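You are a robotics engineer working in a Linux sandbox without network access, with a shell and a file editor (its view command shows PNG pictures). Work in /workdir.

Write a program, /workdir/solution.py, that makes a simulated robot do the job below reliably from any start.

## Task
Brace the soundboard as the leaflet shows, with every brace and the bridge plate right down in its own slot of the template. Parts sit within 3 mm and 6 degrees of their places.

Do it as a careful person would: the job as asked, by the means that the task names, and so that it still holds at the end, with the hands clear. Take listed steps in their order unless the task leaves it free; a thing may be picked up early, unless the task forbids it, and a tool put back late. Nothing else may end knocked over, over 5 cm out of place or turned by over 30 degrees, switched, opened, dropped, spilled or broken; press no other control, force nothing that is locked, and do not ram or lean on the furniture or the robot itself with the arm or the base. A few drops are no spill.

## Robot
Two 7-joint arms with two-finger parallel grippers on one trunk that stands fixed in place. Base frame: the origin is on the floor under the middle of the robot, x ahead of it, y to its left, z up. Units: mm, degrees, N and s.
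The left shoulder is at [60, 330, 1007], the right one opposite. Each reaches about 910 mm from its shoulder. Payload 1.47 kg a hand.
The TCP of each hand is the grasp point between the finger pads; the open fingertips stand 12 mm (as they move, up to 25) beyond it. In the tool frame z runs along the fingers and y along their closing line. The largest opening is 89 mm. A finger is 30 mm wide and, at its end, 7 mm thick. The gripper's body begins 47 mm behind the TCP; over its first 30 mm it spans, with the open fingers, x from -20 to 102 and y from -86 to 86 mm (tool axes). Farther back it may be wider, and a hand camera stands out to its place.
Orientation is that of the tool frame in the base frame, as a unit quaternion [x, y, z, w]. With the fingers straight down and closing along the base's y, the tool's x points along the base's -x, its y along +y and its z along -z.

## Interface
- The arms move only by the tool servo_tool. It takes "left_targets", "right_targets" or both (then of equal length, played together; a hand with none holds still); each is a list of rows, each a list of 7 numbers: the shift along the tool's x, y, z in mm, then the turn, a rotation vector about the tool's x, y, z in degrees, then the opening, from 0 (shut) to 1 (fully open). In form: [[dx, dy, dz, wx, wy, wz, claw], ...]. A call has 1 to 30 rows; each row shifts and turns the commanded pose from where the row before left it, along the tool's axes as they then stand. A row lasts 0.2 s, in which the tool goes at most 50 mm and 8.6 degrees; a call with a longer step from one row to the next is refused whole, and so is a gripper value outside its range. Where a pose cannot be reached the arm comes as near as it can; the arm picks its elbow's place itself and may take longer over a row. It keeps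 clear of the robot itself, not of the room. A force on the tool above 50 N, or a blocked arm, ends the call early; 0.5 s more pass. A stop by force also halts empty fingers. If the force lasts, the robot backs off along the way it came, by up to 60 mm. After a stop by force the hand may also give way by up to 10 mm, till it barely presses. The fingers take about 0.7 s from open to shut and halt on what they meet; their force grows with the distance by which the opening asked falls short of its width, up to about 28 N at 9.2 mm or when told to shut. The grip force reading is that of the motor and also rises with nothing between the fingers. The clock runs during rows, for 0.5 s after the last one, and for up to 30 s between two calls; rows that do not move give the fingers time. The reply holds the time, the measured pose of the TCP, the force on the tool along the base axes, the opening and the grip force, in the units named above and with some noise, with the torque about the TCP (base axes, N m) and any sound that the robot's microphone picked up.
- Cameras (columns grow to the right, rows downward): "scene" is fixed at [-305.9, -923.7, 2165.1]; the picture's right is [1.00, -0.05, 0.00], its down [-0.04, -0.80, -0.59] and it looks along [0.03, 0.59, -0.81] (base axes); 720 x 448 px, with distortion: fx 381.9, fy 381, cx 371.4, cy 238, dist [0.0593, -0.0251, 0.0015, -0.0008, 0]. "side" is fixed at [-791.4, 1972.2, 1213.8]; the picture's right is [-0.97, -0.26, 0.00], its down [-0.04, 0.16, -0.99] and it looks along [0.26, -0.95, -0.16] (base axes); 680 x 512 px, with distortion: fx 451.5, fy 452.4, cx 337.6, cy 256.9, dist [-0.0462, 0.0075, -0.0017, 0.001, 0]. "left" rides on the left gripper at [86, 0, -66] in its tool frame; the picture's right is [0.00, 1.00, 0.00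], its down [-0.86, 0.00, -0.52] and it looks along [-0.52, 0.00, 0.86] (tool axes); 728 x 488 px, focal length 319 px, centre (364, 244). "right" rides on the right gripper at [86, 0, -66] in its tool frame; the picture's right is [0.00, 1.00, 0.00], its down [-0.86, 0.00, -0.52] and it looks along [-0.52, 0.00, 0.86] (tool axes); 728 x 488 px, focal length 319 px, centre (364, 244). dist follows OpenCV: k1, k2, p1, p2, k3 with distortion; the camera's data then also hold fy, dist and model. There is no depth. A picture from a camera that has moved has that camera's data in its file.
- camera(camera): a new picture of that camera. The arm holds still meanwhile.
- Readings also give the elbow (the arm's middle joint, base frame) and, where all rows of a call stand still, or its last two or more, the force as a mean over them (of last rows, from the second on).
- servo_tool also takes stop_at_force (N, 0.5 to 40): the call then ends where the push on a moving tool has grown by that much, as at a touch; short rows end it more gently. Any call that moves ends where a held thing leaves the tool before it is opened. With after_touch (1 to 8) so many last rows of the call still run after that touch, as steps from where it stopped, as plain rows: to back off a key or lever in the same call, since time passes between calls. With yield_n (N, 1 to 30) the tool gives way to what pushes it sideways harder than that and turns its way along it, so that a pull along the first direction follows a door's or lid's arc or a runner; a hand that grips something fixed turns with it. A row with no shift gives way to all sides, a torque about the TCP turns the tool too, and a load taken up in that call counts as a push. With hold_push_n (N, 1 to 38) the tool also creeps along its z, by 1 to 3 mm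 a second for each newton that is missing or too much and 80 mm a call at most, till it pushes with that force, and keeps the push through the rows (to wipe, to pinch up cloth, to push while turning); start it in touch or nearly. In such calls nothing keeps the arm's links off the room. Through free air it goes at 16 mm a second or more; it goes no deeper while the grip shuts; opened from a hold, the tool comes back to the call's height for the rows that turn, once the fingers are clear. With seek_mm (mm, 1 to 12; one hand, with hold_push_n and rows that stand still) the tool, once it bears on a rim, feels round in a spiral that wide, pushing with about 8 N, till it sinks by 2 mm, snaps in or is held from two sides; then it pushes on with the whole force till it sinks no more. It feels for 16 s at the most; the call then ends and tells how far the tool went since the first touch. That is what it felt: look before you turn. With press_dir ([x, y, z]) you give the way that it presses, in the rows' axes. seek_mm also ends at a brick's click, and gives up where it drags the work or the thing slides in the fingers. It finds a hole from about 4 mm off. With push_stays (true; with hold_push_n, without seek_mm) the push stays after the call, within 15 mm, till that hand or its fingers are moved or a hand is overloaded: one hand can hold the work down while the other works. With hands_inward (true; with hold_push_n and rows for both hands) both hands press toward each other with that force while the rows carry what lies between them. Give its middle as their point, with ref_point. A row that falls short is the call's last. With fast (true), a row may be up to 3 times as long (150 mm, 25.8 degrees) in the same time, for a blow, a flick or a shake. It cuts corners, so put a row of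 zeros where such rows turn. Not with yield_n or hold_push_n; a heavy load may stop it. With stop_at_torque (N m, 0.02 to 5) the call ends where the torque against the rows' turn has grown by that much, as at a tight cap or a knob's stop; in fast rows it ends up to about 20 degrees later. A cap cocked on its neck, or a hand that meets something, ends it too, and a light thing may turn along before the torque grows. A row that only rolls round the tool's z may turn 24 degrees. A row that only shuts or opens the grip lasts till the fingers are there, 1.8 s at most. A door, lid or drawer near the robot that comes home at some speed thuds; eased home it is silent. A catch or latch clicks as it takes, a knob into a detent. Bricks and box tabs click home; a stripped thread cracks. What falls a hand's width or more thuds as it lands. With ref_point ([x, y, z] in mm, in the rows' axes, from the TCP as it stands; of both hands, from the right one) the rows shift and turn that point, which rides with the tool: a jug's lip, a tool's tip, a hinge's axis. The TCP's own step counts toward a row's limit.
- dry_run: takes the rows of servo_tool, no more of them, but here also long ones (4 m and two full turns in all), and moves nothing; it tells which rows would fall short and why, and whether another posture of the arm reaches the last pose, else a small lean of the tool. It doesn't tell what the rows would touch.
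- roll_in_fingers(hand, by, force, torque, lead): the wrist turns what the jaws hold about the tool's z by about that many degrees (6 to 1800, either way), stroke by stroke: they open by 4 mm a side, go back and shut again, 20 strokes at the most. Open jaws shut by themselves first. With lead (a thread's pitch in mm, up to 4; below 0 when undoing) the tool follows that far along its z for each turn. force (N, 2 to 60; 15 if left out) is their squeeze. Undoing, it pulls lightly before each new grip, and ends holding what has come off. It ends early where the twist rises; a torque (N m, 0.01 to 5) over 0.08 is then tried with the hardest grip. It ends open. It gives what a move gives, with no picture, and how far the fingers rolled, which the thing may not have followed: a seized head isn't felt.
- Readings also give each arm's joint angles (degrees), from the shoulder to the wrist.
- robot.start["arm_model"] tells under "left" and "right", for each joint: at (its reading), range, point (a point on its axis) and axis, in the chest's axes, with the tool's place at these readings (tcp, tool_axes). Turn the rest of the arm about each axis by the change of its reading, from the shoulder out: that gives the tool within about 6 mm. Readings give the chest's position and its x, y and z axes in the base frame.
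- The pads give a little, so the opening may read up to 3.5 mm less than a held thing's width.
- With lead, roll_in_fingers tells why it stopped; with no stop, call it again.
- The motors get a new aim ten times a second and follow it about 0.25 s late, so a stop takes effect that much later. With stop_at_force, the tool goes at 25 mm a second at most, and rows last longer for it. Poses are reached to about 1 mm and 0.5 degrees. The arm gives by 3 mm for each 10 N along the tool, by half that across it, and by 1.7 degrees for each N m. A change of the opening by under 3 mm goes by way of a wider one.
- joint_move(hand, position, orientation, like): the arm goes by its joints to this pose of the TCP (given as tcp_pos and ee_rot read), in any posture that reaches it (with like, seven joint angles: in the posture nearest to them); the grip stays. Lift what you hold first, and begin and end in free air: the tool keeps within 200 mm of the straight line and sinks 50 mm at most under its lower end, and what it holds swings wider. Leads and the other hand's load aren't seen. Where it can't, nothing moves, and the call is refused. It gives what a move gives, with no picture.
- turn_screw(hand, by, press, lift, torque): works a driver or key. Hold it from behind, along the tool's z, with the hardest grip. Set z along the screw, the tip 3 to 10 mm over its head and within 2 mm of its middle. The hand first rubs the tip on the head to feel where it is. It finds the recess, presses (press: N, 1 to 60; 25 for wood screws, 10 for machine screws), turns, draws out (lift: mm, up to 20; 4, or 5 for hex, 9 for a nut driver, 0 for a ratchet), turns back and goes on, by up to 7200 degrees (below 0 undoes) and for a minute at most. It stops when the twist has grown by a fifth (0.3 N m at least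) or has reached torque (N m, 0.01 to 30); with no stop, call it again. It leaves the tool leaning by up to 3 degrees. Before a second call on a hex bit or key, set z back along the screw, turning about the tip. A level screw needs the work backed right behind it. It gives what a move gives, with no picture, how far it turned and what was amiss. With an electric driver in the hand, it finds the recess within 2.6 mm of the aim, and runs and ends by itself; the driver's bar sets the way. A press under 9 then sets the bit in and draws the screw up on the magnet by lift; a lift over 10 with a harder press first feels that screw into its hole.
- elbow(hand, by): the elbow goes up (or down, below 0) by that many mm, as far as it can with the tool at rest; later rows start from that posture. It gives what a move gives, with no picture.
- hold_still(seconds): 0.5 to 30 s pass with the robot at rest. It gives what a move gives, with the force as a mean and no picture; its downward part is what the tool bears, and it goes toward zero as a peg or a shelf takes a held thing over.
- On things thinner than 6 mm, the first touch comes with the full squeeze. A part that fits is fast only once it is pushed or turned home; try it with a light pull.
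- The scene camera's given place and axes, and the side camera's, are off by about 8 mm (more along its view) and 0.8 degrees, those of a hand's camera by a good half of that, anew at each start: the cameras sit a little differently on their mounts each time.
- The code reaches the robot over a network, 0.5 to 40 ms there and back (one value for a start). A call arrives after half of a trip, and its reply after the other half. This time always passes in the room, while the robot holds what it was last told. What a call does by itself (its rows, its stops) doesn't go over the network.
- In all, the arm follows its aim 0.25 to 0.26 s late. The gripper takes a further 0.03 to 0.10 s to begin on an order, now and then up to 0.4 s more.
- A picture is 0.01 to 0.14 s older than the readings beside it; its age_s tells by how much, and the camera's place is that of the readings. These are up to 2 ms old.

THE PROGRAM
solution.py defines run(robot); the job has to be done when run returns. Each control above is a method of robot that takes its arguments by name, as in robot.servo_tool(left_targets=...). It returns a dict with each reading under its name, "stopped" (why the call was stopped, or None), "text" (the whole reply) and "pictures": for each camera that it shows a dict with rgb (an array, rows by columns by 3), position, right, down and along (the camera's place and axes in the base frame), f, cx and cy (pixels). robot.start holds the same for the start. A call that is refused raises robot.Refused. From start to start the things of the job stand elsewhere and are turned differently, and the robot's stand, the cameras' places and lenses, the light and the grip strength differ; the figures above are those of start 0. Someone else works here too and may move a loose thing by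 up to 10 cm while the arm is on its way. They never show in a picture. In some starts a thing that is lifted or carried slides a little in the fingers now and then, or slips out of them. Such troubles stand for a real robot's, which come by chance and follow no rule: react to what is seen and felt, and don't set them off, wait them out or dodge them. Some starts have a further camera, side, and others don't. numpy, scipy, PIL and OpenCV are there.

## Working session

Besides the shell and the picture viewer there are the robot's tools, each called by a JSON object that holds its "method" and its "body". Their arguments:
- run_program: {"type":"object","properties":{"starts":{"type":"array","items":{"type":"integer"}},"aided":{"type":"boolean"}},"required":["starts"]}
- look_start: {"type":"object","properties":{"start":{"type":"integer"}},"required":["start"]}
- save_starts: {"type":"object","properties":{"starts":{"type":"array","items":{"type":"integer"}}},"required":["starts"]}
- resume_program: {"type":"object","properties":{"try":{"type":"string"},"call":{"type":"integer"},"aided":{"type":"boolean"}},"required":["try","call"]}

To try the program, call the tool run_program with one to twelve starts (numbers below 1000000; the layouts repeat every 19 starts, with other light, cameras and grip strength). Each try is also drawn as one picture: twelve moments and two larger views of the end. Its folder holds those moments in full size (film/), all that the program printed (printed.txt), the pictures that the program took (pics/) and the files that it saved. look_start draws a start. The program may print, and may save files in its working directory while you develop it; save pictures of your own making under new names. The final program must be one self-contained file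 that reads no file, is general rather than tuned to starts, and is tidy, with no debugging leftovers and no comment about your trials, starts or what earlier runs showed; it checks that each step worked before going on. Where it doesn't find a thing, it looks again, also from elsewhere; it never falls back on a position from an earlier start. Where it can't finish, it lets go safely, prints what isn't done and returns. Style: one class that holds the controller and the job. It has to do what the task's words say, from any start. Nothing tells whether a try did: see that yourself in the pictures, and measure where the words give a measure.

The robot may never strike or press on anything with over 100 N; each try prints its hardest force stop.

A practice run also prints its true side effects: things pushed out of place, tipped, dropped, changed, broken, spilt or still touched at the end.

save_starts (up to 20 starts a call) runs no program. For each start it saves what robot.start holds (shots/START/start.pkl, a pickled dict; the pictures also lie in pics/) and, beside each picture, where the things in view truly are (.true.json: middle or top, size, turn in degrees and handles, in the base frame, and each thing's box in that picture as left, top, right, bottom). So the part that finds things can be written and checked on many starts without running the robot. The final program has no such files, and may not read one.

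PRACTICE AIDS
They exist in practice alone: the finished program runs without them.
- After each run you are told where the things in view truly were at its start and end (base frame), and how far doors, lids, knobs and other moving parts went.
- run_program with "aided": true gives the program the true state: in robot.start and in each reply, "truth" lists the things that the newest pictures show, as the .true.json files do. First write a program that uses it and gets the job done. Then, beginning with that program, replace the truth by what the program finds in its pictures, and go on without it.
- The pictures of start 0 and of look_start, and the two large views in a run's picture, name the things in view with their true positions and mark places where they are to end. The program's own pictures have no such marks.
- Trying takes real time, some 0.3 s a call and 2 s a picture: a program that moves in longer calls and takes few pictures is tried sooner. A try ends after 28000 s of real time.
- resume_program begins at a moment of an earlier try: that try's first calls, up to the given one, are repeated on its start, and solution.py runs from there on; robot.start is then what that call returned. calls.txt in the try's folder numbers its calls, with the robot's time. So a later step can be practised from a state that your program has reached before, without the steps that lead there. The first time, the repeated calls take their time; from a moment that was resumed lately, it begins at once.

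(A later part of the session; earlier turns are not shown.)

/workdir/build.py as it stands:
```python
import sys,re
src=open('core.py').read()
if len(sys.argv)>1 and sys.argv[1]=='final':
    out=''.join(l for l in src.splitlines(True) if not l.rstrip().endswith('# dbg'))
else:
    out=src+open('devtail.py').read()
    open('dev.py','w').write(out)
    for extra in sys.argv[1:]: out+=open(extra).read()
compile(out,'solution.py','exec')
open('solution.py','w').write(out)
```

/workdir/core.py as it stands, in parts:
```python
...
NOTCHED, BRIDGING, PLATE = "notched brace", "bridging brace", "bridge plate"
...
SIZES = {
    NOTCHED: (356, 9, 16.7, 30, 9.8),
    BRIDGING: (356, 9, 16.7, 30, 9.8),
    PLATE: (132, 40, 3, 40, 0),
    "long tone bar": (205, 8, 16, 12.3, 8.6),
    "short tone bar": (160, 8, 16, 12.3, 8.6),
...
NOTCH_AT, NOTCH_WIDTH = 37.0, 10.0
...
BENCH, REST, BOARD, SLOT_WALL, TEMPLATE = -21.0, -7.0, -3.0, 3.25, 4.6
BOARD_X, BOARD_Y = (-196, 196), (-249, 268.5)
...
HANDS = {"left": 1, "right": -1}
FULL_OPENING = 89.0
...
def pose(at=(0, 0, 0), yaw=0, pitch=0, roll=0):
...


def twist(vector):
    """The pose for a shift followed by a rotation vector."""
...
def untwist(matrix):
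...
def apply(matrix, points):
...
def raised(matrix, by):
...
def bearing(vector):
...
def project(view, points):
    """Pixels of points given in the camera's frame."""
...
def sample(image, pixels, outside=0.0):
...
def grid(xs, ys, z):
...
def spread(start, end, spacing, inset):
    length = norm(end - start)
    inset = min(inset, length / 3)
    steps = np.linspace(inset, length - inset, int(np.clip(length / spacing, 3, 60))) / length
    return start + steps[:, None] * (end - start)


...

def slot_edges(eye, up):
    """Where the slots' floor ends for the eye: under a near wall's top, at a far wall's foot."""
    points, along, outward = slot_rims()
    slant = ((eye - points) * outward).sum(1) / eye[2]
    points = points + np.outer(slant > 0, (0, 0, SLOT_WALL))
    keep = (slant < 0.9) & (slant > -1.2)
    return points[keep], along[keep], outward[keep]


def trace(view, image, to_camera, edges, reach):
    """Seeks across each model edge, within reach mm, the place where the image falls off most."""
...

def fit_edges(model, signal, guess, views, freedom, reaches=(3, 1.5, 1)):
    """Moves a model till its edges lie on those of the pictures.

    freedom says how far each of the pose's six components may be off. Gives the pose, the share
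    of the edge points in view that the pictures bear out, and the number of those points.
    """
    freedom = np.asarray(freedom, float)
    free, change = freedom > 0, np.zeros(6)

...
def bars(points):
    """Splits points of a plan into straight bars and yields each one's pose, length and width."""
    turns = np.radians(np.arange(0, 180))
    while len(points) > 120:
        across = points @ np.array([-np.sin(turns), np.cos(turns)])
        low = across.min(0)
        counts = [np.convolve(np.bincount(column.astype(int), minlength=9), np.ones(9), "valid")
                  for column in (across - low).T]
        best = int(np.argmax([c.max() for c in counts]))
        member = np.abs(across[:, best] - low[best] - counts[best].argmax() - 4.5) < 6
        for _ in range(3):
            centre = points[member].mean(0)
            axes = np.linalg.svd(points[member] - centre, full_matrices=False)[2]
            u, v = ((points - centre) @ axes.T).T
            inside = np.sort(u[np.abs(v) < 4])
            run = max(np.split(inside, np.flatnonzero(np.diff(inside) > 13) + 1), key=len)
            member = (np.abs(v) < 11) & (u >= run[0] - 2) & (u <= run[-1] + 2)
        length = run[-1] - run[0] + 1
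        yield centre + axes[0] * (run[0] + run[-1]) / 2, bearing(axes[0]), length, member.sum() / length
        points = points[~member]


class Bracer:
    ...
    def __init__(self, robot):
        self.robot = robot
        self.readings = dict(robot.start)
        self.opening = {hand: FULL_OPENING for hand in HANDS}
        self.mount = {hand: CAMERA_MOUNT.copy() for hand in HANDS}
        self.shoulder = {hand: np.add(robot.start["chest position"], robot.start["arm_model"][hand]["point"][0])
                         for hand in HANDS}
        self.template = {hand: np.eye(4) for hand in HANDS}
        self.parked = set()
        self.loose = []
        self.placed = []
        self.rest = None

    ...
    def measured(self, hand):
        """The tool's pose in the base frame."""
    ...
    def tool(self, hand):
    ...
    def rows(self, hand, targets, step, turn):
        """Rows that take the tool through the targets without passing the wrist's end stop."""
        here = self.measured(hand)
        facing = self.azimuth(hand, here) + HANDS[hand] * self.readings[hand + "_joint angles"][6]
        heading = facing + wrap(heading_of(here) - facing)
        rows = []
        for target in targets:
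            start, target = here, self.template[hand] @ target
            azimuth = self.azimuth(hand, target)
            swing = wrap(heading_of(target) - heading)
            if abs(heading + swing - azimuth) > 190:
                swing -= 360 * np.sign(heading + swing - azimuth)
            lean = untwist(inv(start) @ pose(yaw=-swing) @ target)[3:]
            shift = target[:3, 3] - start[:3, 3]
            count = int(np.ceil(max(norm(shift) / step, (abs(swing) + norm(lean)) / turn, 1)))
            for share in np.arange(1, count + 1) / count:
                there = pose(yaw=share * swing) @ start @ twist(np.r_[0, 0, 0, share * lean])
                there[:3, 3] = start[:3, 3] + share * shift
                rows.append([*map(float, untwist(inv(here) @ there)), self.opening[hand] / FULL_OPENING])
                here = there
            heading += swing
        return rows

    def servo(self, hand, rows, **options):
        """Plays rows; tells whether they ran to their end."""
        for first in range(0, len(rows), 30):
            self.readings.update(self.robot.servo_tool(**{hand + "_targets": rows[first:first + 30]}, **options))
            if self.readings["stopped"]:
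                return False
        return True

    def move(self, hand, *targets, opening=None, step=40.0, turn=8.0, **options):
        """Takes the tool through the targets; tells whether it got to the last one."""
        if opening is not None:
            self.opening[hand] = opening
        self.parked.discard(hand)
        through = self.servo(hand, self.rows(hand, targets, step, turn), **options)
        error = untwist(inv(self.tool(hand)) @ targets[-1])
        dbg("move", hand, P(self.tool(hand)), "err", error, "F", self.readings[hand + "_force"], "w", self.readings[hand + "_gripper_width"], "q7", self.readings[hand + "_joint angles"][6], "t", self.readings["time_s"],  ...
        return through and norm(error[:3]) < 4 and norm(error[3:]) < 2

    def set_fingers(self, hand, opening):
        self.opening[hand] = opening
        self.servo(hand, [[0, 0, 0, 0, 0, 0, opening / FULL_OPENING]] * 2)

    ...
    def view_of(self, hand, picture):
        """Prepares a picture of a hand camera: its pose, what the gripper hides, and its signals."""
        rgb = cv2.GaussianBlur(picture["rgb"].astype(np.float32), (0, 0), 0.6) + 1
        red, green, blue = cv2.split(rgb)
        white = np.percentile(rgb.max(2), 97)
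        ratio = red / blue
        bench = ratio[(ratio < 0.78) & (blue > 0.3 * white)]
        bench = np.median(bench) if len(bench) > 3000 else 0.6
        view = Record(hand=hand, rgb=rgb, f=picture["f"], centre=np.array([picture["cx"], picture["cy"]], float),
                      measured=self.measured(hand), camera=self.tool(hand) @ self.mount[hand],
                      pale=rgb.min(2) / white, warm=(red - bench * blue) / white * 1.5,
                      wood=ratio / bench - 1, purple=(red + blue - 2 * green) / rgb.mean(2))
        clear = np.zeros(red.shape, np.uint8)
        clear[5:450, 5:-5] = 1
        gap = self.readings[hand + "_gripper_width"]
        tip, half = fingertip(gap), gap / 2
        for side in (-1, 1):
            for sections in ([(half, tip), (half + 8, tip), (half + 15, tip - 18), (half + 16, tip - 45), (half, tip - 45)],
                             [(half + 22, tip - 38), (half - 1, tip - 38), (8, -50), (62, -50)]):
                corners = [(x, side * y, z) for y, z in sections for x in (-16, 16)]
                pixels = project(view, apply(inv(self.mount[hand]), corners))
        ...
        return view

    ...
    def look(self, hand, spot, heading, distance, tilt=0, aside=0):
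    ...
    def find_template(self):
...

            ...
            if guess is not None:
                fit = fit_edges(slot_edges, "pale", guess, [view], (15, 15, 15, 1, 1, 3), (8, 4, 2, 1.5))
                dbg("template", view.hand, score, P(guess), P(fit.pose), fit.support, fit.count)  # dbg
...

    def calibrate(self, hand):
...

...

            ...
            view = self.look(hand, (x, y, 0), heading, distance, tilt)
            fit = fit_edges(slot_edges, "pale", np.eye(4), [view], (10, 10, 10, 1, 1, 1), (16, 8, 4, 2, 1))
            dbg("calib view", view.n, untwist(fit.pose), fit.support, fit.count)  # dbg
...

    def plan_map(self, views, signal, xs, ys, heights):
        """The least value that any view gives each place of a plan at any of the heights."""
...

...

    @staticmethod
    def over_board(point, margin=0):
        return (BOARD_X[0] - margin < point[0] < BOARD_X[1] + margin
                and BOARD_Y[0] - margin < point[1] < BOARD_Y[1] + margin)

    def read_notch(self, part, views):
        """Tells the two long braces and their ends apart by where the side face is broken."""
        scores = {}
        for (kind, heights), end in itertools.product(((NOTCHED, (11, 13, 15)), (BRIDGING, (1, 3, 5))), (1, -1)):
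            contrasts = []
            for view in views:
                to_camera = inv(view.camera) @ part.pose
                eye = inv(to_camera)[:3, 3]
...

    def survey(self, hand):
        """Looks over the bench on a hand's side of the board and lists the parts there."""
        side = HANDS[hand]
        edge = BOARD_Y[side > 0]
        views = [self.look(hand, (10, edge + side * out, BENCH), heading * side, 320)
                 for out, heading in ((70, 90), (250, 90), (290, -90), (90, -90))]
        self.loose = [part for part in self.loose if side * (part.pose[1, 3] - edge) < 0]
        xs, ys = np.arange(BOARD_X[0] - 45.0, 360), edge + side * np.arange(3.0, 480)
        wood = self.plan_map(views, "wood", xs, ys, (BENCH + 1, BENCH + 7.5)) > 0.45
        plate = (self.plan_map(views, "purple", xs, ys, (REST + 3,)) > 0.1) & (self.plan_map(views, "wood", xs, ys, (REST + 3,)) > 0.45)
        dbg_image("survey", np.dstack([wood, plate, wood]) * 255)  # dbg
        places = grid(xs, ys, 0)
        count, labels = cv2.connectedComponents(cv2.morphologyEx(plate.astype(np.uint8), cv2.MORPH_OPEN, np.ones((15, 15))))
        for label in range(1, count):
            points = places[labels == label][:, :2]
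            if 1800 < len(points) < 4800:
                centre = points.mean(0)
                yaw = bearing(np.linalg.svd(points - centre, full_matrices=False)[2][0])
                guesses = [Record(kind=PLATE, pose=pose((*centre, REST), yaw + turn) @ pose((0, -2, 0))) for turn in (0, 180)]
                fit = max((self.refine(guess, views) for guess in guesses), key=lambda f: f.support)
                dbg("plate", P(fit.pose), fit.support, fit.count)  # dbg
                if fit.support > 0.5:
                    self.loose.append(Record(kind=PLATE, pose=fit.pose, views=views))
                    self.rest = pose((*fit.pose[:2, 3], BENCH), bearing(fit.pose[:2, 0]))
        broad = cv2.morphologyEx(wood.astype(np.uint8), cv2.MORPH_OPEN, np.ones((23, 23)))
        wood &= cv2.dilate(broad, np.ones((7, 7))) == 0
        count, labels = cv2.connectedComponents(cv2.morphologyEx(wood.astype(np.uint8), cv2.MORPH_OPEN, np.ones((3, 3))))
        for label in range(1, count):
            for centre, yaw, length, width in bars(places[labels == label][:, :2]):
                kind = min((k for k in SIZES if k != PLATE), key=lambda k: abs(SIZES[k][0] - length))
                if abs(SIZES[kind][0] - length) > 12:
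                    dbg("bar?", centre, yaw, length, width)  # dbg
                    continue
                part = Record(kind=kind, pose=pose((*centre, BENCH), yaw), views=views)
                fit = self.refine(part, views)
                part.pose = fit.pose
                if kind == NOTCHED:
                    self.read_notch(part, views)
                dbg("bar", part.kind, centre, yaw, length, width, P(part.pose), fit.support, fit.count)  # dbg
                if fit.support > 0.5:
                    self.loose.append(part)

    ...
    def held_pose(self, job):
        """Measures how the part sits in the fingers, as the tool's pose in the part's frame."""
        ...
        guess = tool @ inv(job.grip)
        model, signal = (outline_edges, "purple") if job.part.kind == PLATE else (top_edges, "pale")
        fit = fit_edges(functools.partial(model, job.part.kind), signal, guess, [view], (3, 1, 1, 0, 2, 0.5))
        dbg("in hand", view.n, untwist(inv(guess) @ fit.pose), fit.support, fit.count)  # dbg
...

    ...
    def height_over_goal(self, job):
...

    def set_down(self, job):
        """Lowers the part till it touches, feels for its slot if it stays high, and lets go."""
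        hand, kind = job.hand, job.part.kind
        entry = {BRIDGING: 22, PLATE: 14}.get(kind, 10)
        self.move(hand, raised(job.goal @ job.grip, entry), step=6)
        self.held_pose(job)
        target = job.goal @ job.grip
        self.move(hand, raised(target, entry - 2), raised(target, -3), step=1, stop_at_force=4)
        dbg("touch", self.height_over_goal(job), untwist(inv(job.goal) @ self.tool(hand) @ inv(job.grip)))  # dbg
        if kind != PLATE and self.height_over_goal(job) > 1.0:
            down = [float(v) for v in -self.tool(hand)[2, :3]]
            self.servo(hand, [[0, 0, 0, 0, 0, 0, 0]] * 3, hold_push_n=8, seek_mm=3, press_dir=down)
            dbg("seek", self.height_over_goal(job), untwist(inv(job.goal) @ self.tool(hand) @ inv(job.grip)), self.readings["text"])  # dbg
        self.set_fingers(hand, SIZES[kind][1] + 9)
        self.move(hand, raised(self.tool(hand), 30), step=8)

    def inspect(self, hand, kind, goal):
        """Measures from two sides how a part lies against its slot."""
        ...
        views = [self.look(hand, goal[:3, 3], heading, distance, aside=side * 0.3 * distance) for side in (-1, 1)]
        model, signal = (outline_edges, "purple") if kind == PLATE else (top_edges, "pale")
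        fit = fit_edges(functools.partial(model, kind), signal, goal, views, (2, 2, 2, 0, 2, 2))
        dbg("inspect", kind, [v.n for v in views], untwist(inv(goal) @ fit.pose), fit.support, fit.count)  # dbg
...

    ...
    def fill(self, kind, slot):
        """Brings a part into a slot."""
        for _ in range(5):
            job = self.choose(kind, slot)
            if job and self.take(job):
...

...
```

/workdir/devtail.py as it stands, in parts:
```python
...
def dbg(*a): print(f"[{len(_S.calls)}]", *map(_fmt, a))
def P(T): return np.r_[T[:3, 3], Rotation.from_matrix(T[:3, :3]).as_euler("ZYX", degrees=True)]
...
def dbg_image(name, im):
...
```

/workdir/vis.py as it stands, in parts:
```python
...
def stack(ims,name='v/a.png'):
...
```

View /workdir/v/a.png

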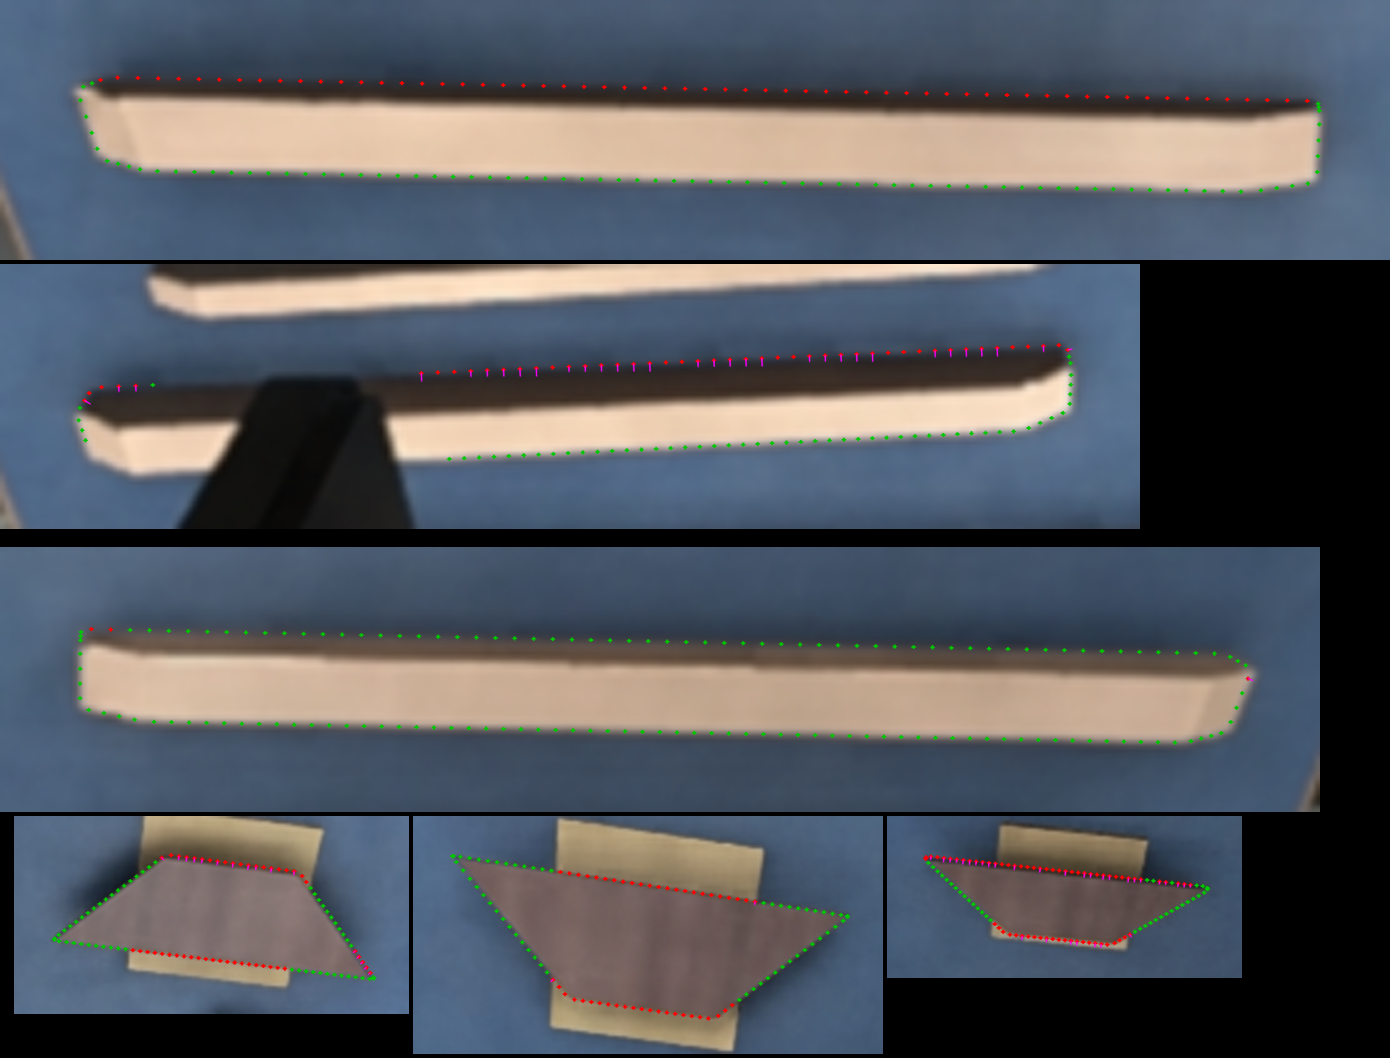

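```bash
cd /workdir; cat > ed.py <<'E'
import re,sys
class Ed:
    def __init__(s,f='core.py'): s.f=f; s.t=open(f).read()
    def rep(s,a,b):
        assert s.t.count(a)==1,(s.t.count(a),a); s.t=s.t.replace(a,b)
    def span(s,name):
        m=re.search(r'^( *)(@[^\n]*\n *)?def '+name+r'\(',s.t,re.M); assert m,name
        ind=len(m.group(1)); rest=s.t[m.end():]
        e=re.search(r'\n\n+(?= {0,%d}\S)'%ind,rest); return m.start(),(m.end()+e.start()+1 if e else len(s.t))
    def fn(s,name,new):
        a,b=s.span(name); s.t=s.t[:a]+new.strip('\n')+'\n'+s.t[b:]
    def after(s,name,new):
        a,b=s.span(name); top=not s.t[a:].startswith(' '); s.t=s.t[:b]+('\n\n' if top else '\n')+new.strip('\n')+'\n'+s.t[b:]
    def drop(s,name):
        a,b=s.span(name); s.t=s.t[:a]+s.t[b:].lstrip('\n')
    def save(s): open(s.f,'w').write(s.t)
E
cat > e1.py <<'E'
from ed import Ed
e=Ed()
e.rep("np.clip(length / spacing, 3, 60)","np.clip(length / spacing, 3, 100)")
e.after('slot_edges','''
def cues_for(kind, on_bench):
    """The edges by which a part is recognised, each with the signal that falls off across them."""
    outline, top = functools.partial(outline_edges, kind), functools.partial(top_edges, kind)
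    return [(outline, "purple") if kind == PLATE else (top, "pale")] + [(outline, "warm")] * on_bench
''')
e.fn('fit_edges','''
def fit_edges(cues, guess, views, freedom, reaches=(3, 1.5, 1)):
    """Moves a model till its edges lie on those of the pictures.

    freedom says how far each of the pose's six components may be off. Gives the pose, the share
    of the best cue's points in view that the pictures bear out, and the number of such points.
    """
    freedom = np.asarray(freedom, float)
    free, change = freedom > 0, np.zeros(6)

    def traces(model, signal, reach):
        placed = guess @ twist(change)
        for view in views:
            to_camera = inv(view.camera) @ placed
            edges = model(inv(to_camera)[:3, 3], placed[2, :3])
            result = trace(view, getattr(view, signal), to_camera, edges, reach)
            if result:
                yield result

    def residuals(values, seen, softness):
        change[free] = values
        placed = guess @ twist(change)
        errors = [((project(t.view, apply(inv(t.view.camera) @ placed, t.points)) - t.pixels)
                   * t.normal).sum(1)[t.found] / softness for t in seen]
        return np.concatenate(errors + [values / freedom[free]])

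    for reach in reaches:
        arguments = ([t for cue in cues for t in traces(*cue, reach)], 0.25 + 0.15 * reach)
        change[free] = least_squares(residuals, change[free], args=arguments, loss="soft_l1", max_nfev=12).x
    verdicts = [[good for t in traces(*cue, 1.5) for good in t.found & (np.abs(t.offset) < 0.6 + 0.35 * t.scale)]
                for cue in cues]
    return Record(pose=guess @ twist(change), support=max(sum(v) / max(len(v), 1) for v in verdicts),
                  count=int(max(map(sum, verdicts))))
''')
e.rep('fit_edges(slot_edges, "pale", guess,','fit_edges([(slot_edges, "pale")], guess,')
e.rep('fit_edges(slot_edges, "pale", np.eye(4),','fit_edges([(slot_edges, "pale")], np.eye(4),')
e.rep('''            run = max(np.split(inside, np.flatnonzero(np.diff(inside) > 13) + 1), key=len)
''','''            run, bridged = (max(np.split(inside, np.flatnonzero(np.diff(inside) > gap) + 1), key=len)
                            for gap in (3, NOTCH_WIDTH + 5))
            if abs(np.ptp(bridged) - SIZES[BRIDGING][0]) < 10:
                run = bridged
''')
e.rep('''        self.template = {hand: np.eye(4) for hand in HANDS}
''','''        self.template = {hand: np.eye(4) for hand in HANDS}
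        self.aim = {hand: self.measured(hand) for hand in HANDS}
''')
e.rep('''        here = self.measured(hand)
        facing''','''        here = self.aim[hand]
        facing''')
e.fn('servo','''
    def servo(self, hand, rows, **options):
        """Plays rows and keeps track of the commanded pose; tells whether they ran to their end."""
        for first in range(0, len(rows), 30):
            batch = rows[first:first + 30]
            self.readings.update(self.robot.servo_tool(**{hand + "_targets": batch}, **options))
            path = list(itertools.accumulate([twist(row[:6]) for row in batch], np.matmul, initial=self.aim[hand]))
            actual = self.measured(hand)
            if self.readings["stopped"]:
                line = [a @ twist(share * np.array(row[:6])) for a, row in zip(path, batch) for share in np.linspace(0, 1, 9)]
                path.append(min(line, key=lambda point: norm(point[:3, 3] - actual[:3, 3])))
            error = untwist(inv(path[-1]) @ actual)
            astray = norm(error[:3]) > 4 or norm(error[3:]) > 2
            self.aim[hand] = actual if astray else path[-1] @ twist(error * (0 if options else 0.35))
            if self.readings["stopped"] or astray:
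                return False
        return True
''')
e.rep('''        self.servo(hand, [[0, 0, 0, 0, 0, 0, opening / FULL_OPENING]] * 2)''','''        self.readings.update(self.robot.servo_tool(**{hand + "_targets": [[0, 0, 0, 0, 0, 0, opening / FULL_OPENING]] * 2}))''')
e.rep('''        return through and norm(error[:3]) < 4 and norm(error[3:]) < 2''','''        return through''')
e.rep('''        error = untwist(inv(self.tool(hand)) @ targets[-1])
''','''        error = untwist(inv(targets[-1]) @ self.tool(hand))  # dbg
''')
e.rep('''        bench = ratio[(ratio < 0.78) & (blue > 0.3 * white)]
        bench = np.median(bench) if len(bench) > 3000 else 0.6
''','''        purple = cv2.GaussianBlur((red + blue - 2 * green) / rgb.mean(2), (0, 0), 0.8)
        mat = (ratio < 0.78) & (blue > 0.3 * white)
        bench, tint = (np.median(ratio[mat]), np.median(purple[mat])) if mat.sum() > 3000 else (0.6, 0.05)
''')
e.rep('''purple=(red + blue - 2 * green) / rgb.mean(2))''','''purple=purple - tint)''')
e.fn('plan_map','''
    @staticmethod
    def plan_map(views, signal, xs, ys, heights):
        """What each view shows at each place of a plan, at each of the heights; masked where it is hidden."""
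        layers = []
        for view, height in itertools.product(views, heights):
            local = apply(inv(view.camera), grid(xs, ys, height))
            pixels = project(view, local)
            hidden = (sample(view.clear, pixels) < 0.99) | (local[..., 2] < 25)
            layers.append(np.ma.array(sample(getattr(view, signal), pixels), mask=hidden))
        return np.ma.stack(layers)
''')
e.fn('refine','''
    def refine(self, part, views, reach=3):
        """Fits a loose part to pictures."""
        cues = cues_for(part.kind, not self.over_board(part.pose[:3, 3]))
        return fit_edges(cues, part.pose, views, (reach, reach, 0, 0, 0, 3), (reach, reach / 2, 1.5, 1))
''')
e.fn('survey','''
    def survey(self, hand):
        """Looks over the bench on a hand's side of the board and lists the parts there."""
        side = HANDS[hand]
        edge = BOARD_Y[side > 0]
        views = [self.look(hand, (10, edge + side * out, BENCH), heading * side, 320)
                 for out, heading in ((70, 90), (230, 90), (260, -90), (90, -90))]
        self.loose = [part for part in self.loose if side * (part.pose[1, 3] - edge) < 0]
        xs, ys = np.arange(BOARD_X[0] - 80.0, 380), edge + side * np.arange(3.0, 480)
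        places = grid(xs, ys, 0)[..., :2]
        level = self.plan_map(views, "wood", xs, ys, (BENCH + 1, BENCH + 7.5))
        mat = np.zeros(places.shape[:2], np.uint8)
        cv2.fillConvexPoly(mat, cv2.convexHull(cv2.findNonZero(opened((level.min(0) < 0.2).filled(False), 25))), 1)
        wood = (level.min(0) > 0.45).filled(False) & (cv2.erode(mat, np.ones((7, 7))) > 0)
        plate = ((self.plan_map(views, "purple", xs, ys, (REST + 3,)).mean(0) > 0.04)
                 & (self.plan_map(views, "wood", xs, ys, (REST + 3,)).min(0) > 0.45)).filled(False)
        dbg_image("survey", np.dstack([wood * 255, plate * 255, mat * 80]))  # dbg
        for points in blobs(opened(plate, 9) & mat, places):
            if 2200 < len(points) < 4800:
                centre = points.mean(0)
                yaw = bearing(np.linalg.svd(points - centre, full_matrices=False)[2][0])
                guesses = [Record(kind=PLATE, pose=pose((*centre, REST), yaw + turn) @ pose((0, -2.5, 0))) for turn in (0, 180)]
                fit = max((self.refine(guess, views, 6) for guess in guesses), key=lambda f: f.support)
                dbg("plate", len(points), P(fit.pose), fit.support, fit.count)  # dbg
                if fit.support > 0.45:
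                    self.loose.append(Record(kind=PLATE, pose=fit.pose, views=views))
        wood &= cv2.dilate(opened(wood, 23), np.ones((7, 7))) == 0
        for points in blobs(opened(wood, 3), places):
            for centre, yaw, length, width in bars(points):
                kind = min((k for k in SIZES if k != PLATE), key=lambda k: abs(SIZES[k][0] - length))
                if abs(SIZES[kind][0] - length) > 12:
                    dbg("bar?", centre, yaw, length, width)  # dbg
                    continue
                part = Record(kind=kind, pose=pose((*centre, BENCH), yaw), views=views)
                fit = self.refine(part, views, 4)
                part.pose = fit.pose
                if kind == NOTCHED:
                    self.read_notch(part, views)
                dbg("bar", part.kind, centre, yaw, length, width, P(part.pose), fit.support, fit.count)  # dbg
                if fit.support > 0.5:
                    self.loose.append(part)
''')
e.after('fit_edges','''
def opened(mask, size):
    return cv2.morphologyEx(mask.astype(np.uint8), cv2.MORPH_OPEN, np.ones((size, size)))


def blobs(mask, places):
    """The places of each patch of a mask; patches a notch's width apart count as one."""
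    count, labels = cv2.connectedComponents(cv2.dilate(mask, np.ones((15, 15))))
    return [places[(labels == label) & (mask > 0)] for label in range(1, count)]
''')
e.rep('''        model, signal = (outline_edges, "purple") if job.part.kind == PLATE else (top_edges, "pale")
        fit = fit_edges(functools.partial(model, job.part.kind), signal, guess,''','''        fit = fit_edges(cues_for(job.part.kind, False), guess,''')
e.rep('''        model, signal = (outline_edges, "purple") if kind == PLATE else (top_edges, "pale")
        fit = fit_edges(functools.partial(model, kind), signal, goal,''','''        fit = fit_edges(cues_for(kind, False), goal,''')
e.fn('set_down','''
    def set_down(self, job):
        """Lowers the part till it touches, feels for its slot if it stays high, and lets go."""
        hand, kind = job.hand, job.part.kind
        entry = {BRIDGING: 22, PLATE: 14}.get(kind, 10)
        self.move(hand, raised(job.goal @ job.grip, entry), step=6)
        self.held_pose(job)
        target = job.goal @ job.grip
        for dx, dy in ((0, 0), (0, 0), (0.7, 0), (-0.7, 0), (0, 0.7), (0, -0.7), (1.4, 0), (-1.4, 0)):
            target = job.goal @ pose((dx, dy, 0)) @ job.grip
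            self.move(hand, raised(target, min(entry - 2, self.height_over_goal(job) + 2)), raised(target, -4), step=1, stop_at_force=8)
            dbg("touch", self.height_over_goal(job), untwist(inv(job.goal) @ self.tool(hand) @ inv(job.grip)), self.readings[hand + "_force"], self.readings[hand + "_ft_torque"])  # dbg
            if kind == PLATE or self.height_over_goal(job) < 0.6:
                break
        self.set_fingers(hand, SIZES[kind][1] + 9)
        self.move(hand, raised(self.tool(hand), 30), step=8)
''')
e.rep("        for _ in range(5):\n            job","        for _ in range(2):\n            job")
e.save()
E
python3 e1.py && python3 build.py && python3 replay.py runs/005_start0 62 | grep -v "move\|calib"
```

```text
[0] template left 0.54 [680.   66.  747.1   0.    0.    0. ] [673.55  66.7  753.85  -0.07  -0.18  -0.55] 0.99 661
[31] plate 3492 [  -8.26 -485.     -7.     -7.75    0.      0.  ] 0.72 224
[31] notch {('notched brace', 1): 11.08, ('notched brace', -1): 4.46, ('bridging brace', 1): 77.71, ('bridging brace', -1): 4.40}
[31] bar bridging brace [ -42.51 -287.6 ] -0.84 360.11 9.88 [ -41.86 -287.44  -21.     -0.84    0.      0.  ] 0.98 664
[31] bar finger brace [-120.27 -346.65] -64.23 75.22 8.68 [-120.08 -346.5   -21.    -64.46    0.      0.  ] 0.99 181
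[31] bar stub brace [ -56.09 -332.35] -6.15 51.68 9.21 [ -55.94 -332.21  -21.     -5.78    0.      0.  ] 0.99 134
[31] bar stub brace [  31.43 -335.1 ] -170.46 51.15 9.09 [  30.69 -335.08  -21.   -170.4     0.      0.  ] 1.00 138
[31] bar stub brace [ 103.31 -360.47] -169.47 51.55 9.02 [ 102.93 -360.47  -21.   -169.88    0.      0.  ] 1.00 122
[31] bar stub brace [ -26.99 -418.96] -15.53 51.53 8.87 [ -27.04 -418.88  -21.    -15.66    0.      0.  ] 1.00 182
[31] bar finger brace [-171.   -446.53] -3.24 75.39 8.79 [-170.85 -446.14  -21.     -3.18    0.      0.  ] 0.95 190
[62] notch {('notched brace', 1): 5.46, ('notched brace', -1): 160.74, ('bridging brace', 1): 1.48, ('bridging brace', -1): 9.68}
[62] bar notched brace [-43.97 300.19] 177.47 361.44 8.56 [-43.3  300.91 -21.    -2.41   0.     0.  ] 0.96 632
[62] bar wide brace [-92.48 360.23] 178.86 234.05 13.07 [-91.83 360.87 -21.   178.88   0.     0.  ] 0.99 424
[62] bar long tone bar [-80.   402.69] 0.11 207.01 7.07 [-79.12 403.39 -21.     0.1    0.     0.  ] 0.98 416
[62] bar short tone bar [-169.04  524.85] 98.13 160.38 13.02 [-166.96  524.85  -21.     98.08    0.      0.  ] 0.98 297
[62] ===== notched brace
```

{"method": "run_program", "body": {"starts": [0], "aided": true}}

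```text
start 0: the program ran to its end; ended at 565 s after 366 calls; force stops 0; side effects: none; picture: runs/006_start0/film.png
truly, at the start (base frame, mm): notched brace middle [626.0, 371.0, 748.0], turned -2.0 degrees; bridging brace middle [628.0, -217.0, 748.0], turned -1.0 degrees; wide brace middle [578.0, 431.0, 748.0], turned -1.0 degrees; long tone bar middle [590.0, 474.0, 748.0], turned 0.0 degrees; short tone bar middle [503.0, 595.0, 748.0], turned -82.0 degrees; finger brace middle [550.0, -277.0, 748.0], turned -64.0 degrees; stub brace middle [614.0, -262.0, 748.0], turned -6.0 degrees; stub brace middle [700.0, -265.0, 748.0], turned 10.0 degrees; finger brace middle [499.0, -376.0, 748.0], turned -3.0 degrees; stub brace middle [643.0, -349.0, 748.0], turned -16.0 degrees; stub brace middle [772.0, -291.0, 748.0], turned 10.0 degrees; bridge plate middle [661.0, -415.0, 755.0], turned -98.0 degrees
truly, at the end (base frame, mm): notched brace middle [643.0, 96.0, 769.0], turned -45.0 degrees; bridging brace middle [696.0, 96.0, 769.0], turned -135.0 degrees; wide brace middle [670.0, -93.0, 769.0], turned 0.0 degrees; long tone bar middle [662.0, 217.0, 769.0], turned -22.0 degrees; short tone bar middle [714.0, 249.0, 769.0], turned -21.0 degrees; finger brace middle [761.0, 92.0, 769.0], turned -25.0 degrees; stub brace middle [796.0, 142.0, 769.0], turned -25.0 degrees; stub brace middle [604.0, -50.0, 775.0], turned 90.0 degrees; finger brace middle [580.0, 91.0, 769.0], turned 25.0 degrees; stub brace middle [548.0, 49.0, 768.0], turned 25.0 degrees; stub brace middle [734.0, -49.0, 769.0], turned 90.0 degrees; bridge plate middle [663.0, -53.0, 767.0], turned -90.0 degrees; plate rest middle [661.0, -415.0, 747.0],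 turned -98.0 degrees
0.1, -0.2, 0.1] w 8.20 q7 -27.60 t 541.10 stopped in row 9 (right hand): the force on the tool changed
[352] touch 7.25 [ 0.27  0.44  7.24  0.04  0.17 -0.15] [-0.1, -0.2, 0.1] [-0.03, 0.01, -0.02]
[353] move right [ -63.22 -113.64   38.68   89.85   -0.17  179.96] err [ -0.06   0.83 -11.25  -0.04   0.17   0.15] F [-0.8, -0.3, 1.7] w 8.20 q7 -27.60 t 543.30 stopped in row 9 (right hand): the force on the tool changed
[353] touch 7.25 [-0.73  0.84  7.24  0.04  0.17 -0.15] [-0.8, -0.3, 1.7] [0.01, -0.01, 0.0]
[354] move right [ -62.92 -115.04   38.68   89.85   -0.17  179.96] err [ -0.76   0.43 -11.25  -0.04   0.17   0.15] F [-0.5, 1.3, 1.4] w 8.20 q7 -27.70 t 545.70 stopped in row 9 (right hand): the force on the tool changed
[354] touch 7.25 [ 0.67  1.14  7.24  0.04  0.17 -0.15] [-0.5, 1.3, 1.4] [0.01, 0.01, -0.01]
[355] move right [ -64.32 -114.84   38.68   89.85   -0.17  179.96] err [ -0.56   0.43 -11.25  -0.04   0.17   0.15] F [-0.9, 0.3, 0.5] w 8.20 q7 -27.60 t 548.10 stopped in row 9 (right hand): the force on the tool changed
[355] touch 7.25 [ 0.47 -0.26  7.24  0.04  0.17 -0.15] [-0.9, 0.3, 0.5] [0.01, -0.01, -0.02]
[356] move right [ -64.02 -115.64   38.78   89.85   -0.17  179.96] err [  0.04   0.03 -11.35  -0.04   0.17   0.15] F [0.0, -0.1, 0.8] w 8.20 q7 -27.60 t 550.60 stopped in row 10 (right hand): the force on the tool change
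[356] touch 7.35 [ 1.27  0.04  7.34  0.04  0.17 -0.15] [0.0, -0.1, 0.8] [-0.02, -0.02, -0.03]
[357] move right [ -63.72 -113.04   38.68   89.85   -0.17  179.96] err [ -0.16   0.33 -11.25  -0.04   0.17   0.15] F [0.4, -0.2, -0.3] w 8.20 q7 -27.60 t 553.20 stopped in row 10 (right hand): the force on the tool change
[357] touch 7.25 [-1.33  0.34  7.24  0.04  0.17 -0.15] [0.4, -0.2, -0.3] [0.01, 0.01, 0.04]
[359] move right [ -63.44 -114.84   68.28   89.85   -0.17  179.96] err [-0.6   0.38  0.3   0.    0.    0.  ] F [-0.2, 0.0, 0.6] w 17.00 q7 -28.20 t 555.60 
[360] move right [ -16.43 -157.63   69.61   90.01   -0.25  179.88] err [-0.66  0.73  0.06 -0.12  0.25 -0.01] F [-0.3, 0.3, -1.1] w 88.80 q7 -36.70 t 556.90 
[363] move right [-104.83 -156.35   70.25   90.01   -0.25  179.88] err [ 0.46 -0.67 -0.78 -0.12  0.25 -0.01] F [-0.3, -0.6, 0.7] w 88.80 q7 -24.80 t 559.70 
[365] inspect stub brace [362, 365] [-0.16 -0.82 -0.05  0.   -7.9  -7.  ] 0.52 34
[366] move right [-308.47 -659.4   258.57    0.01    0.19  179.78] err [ 1.5  -0.6  -2.5  -0.23 -0.23 -0.  ] F [0.5, 0.1, -0.1] w 88.80 q7 6.90 t 565.30 
cpu 23.948095183 calls 366
```

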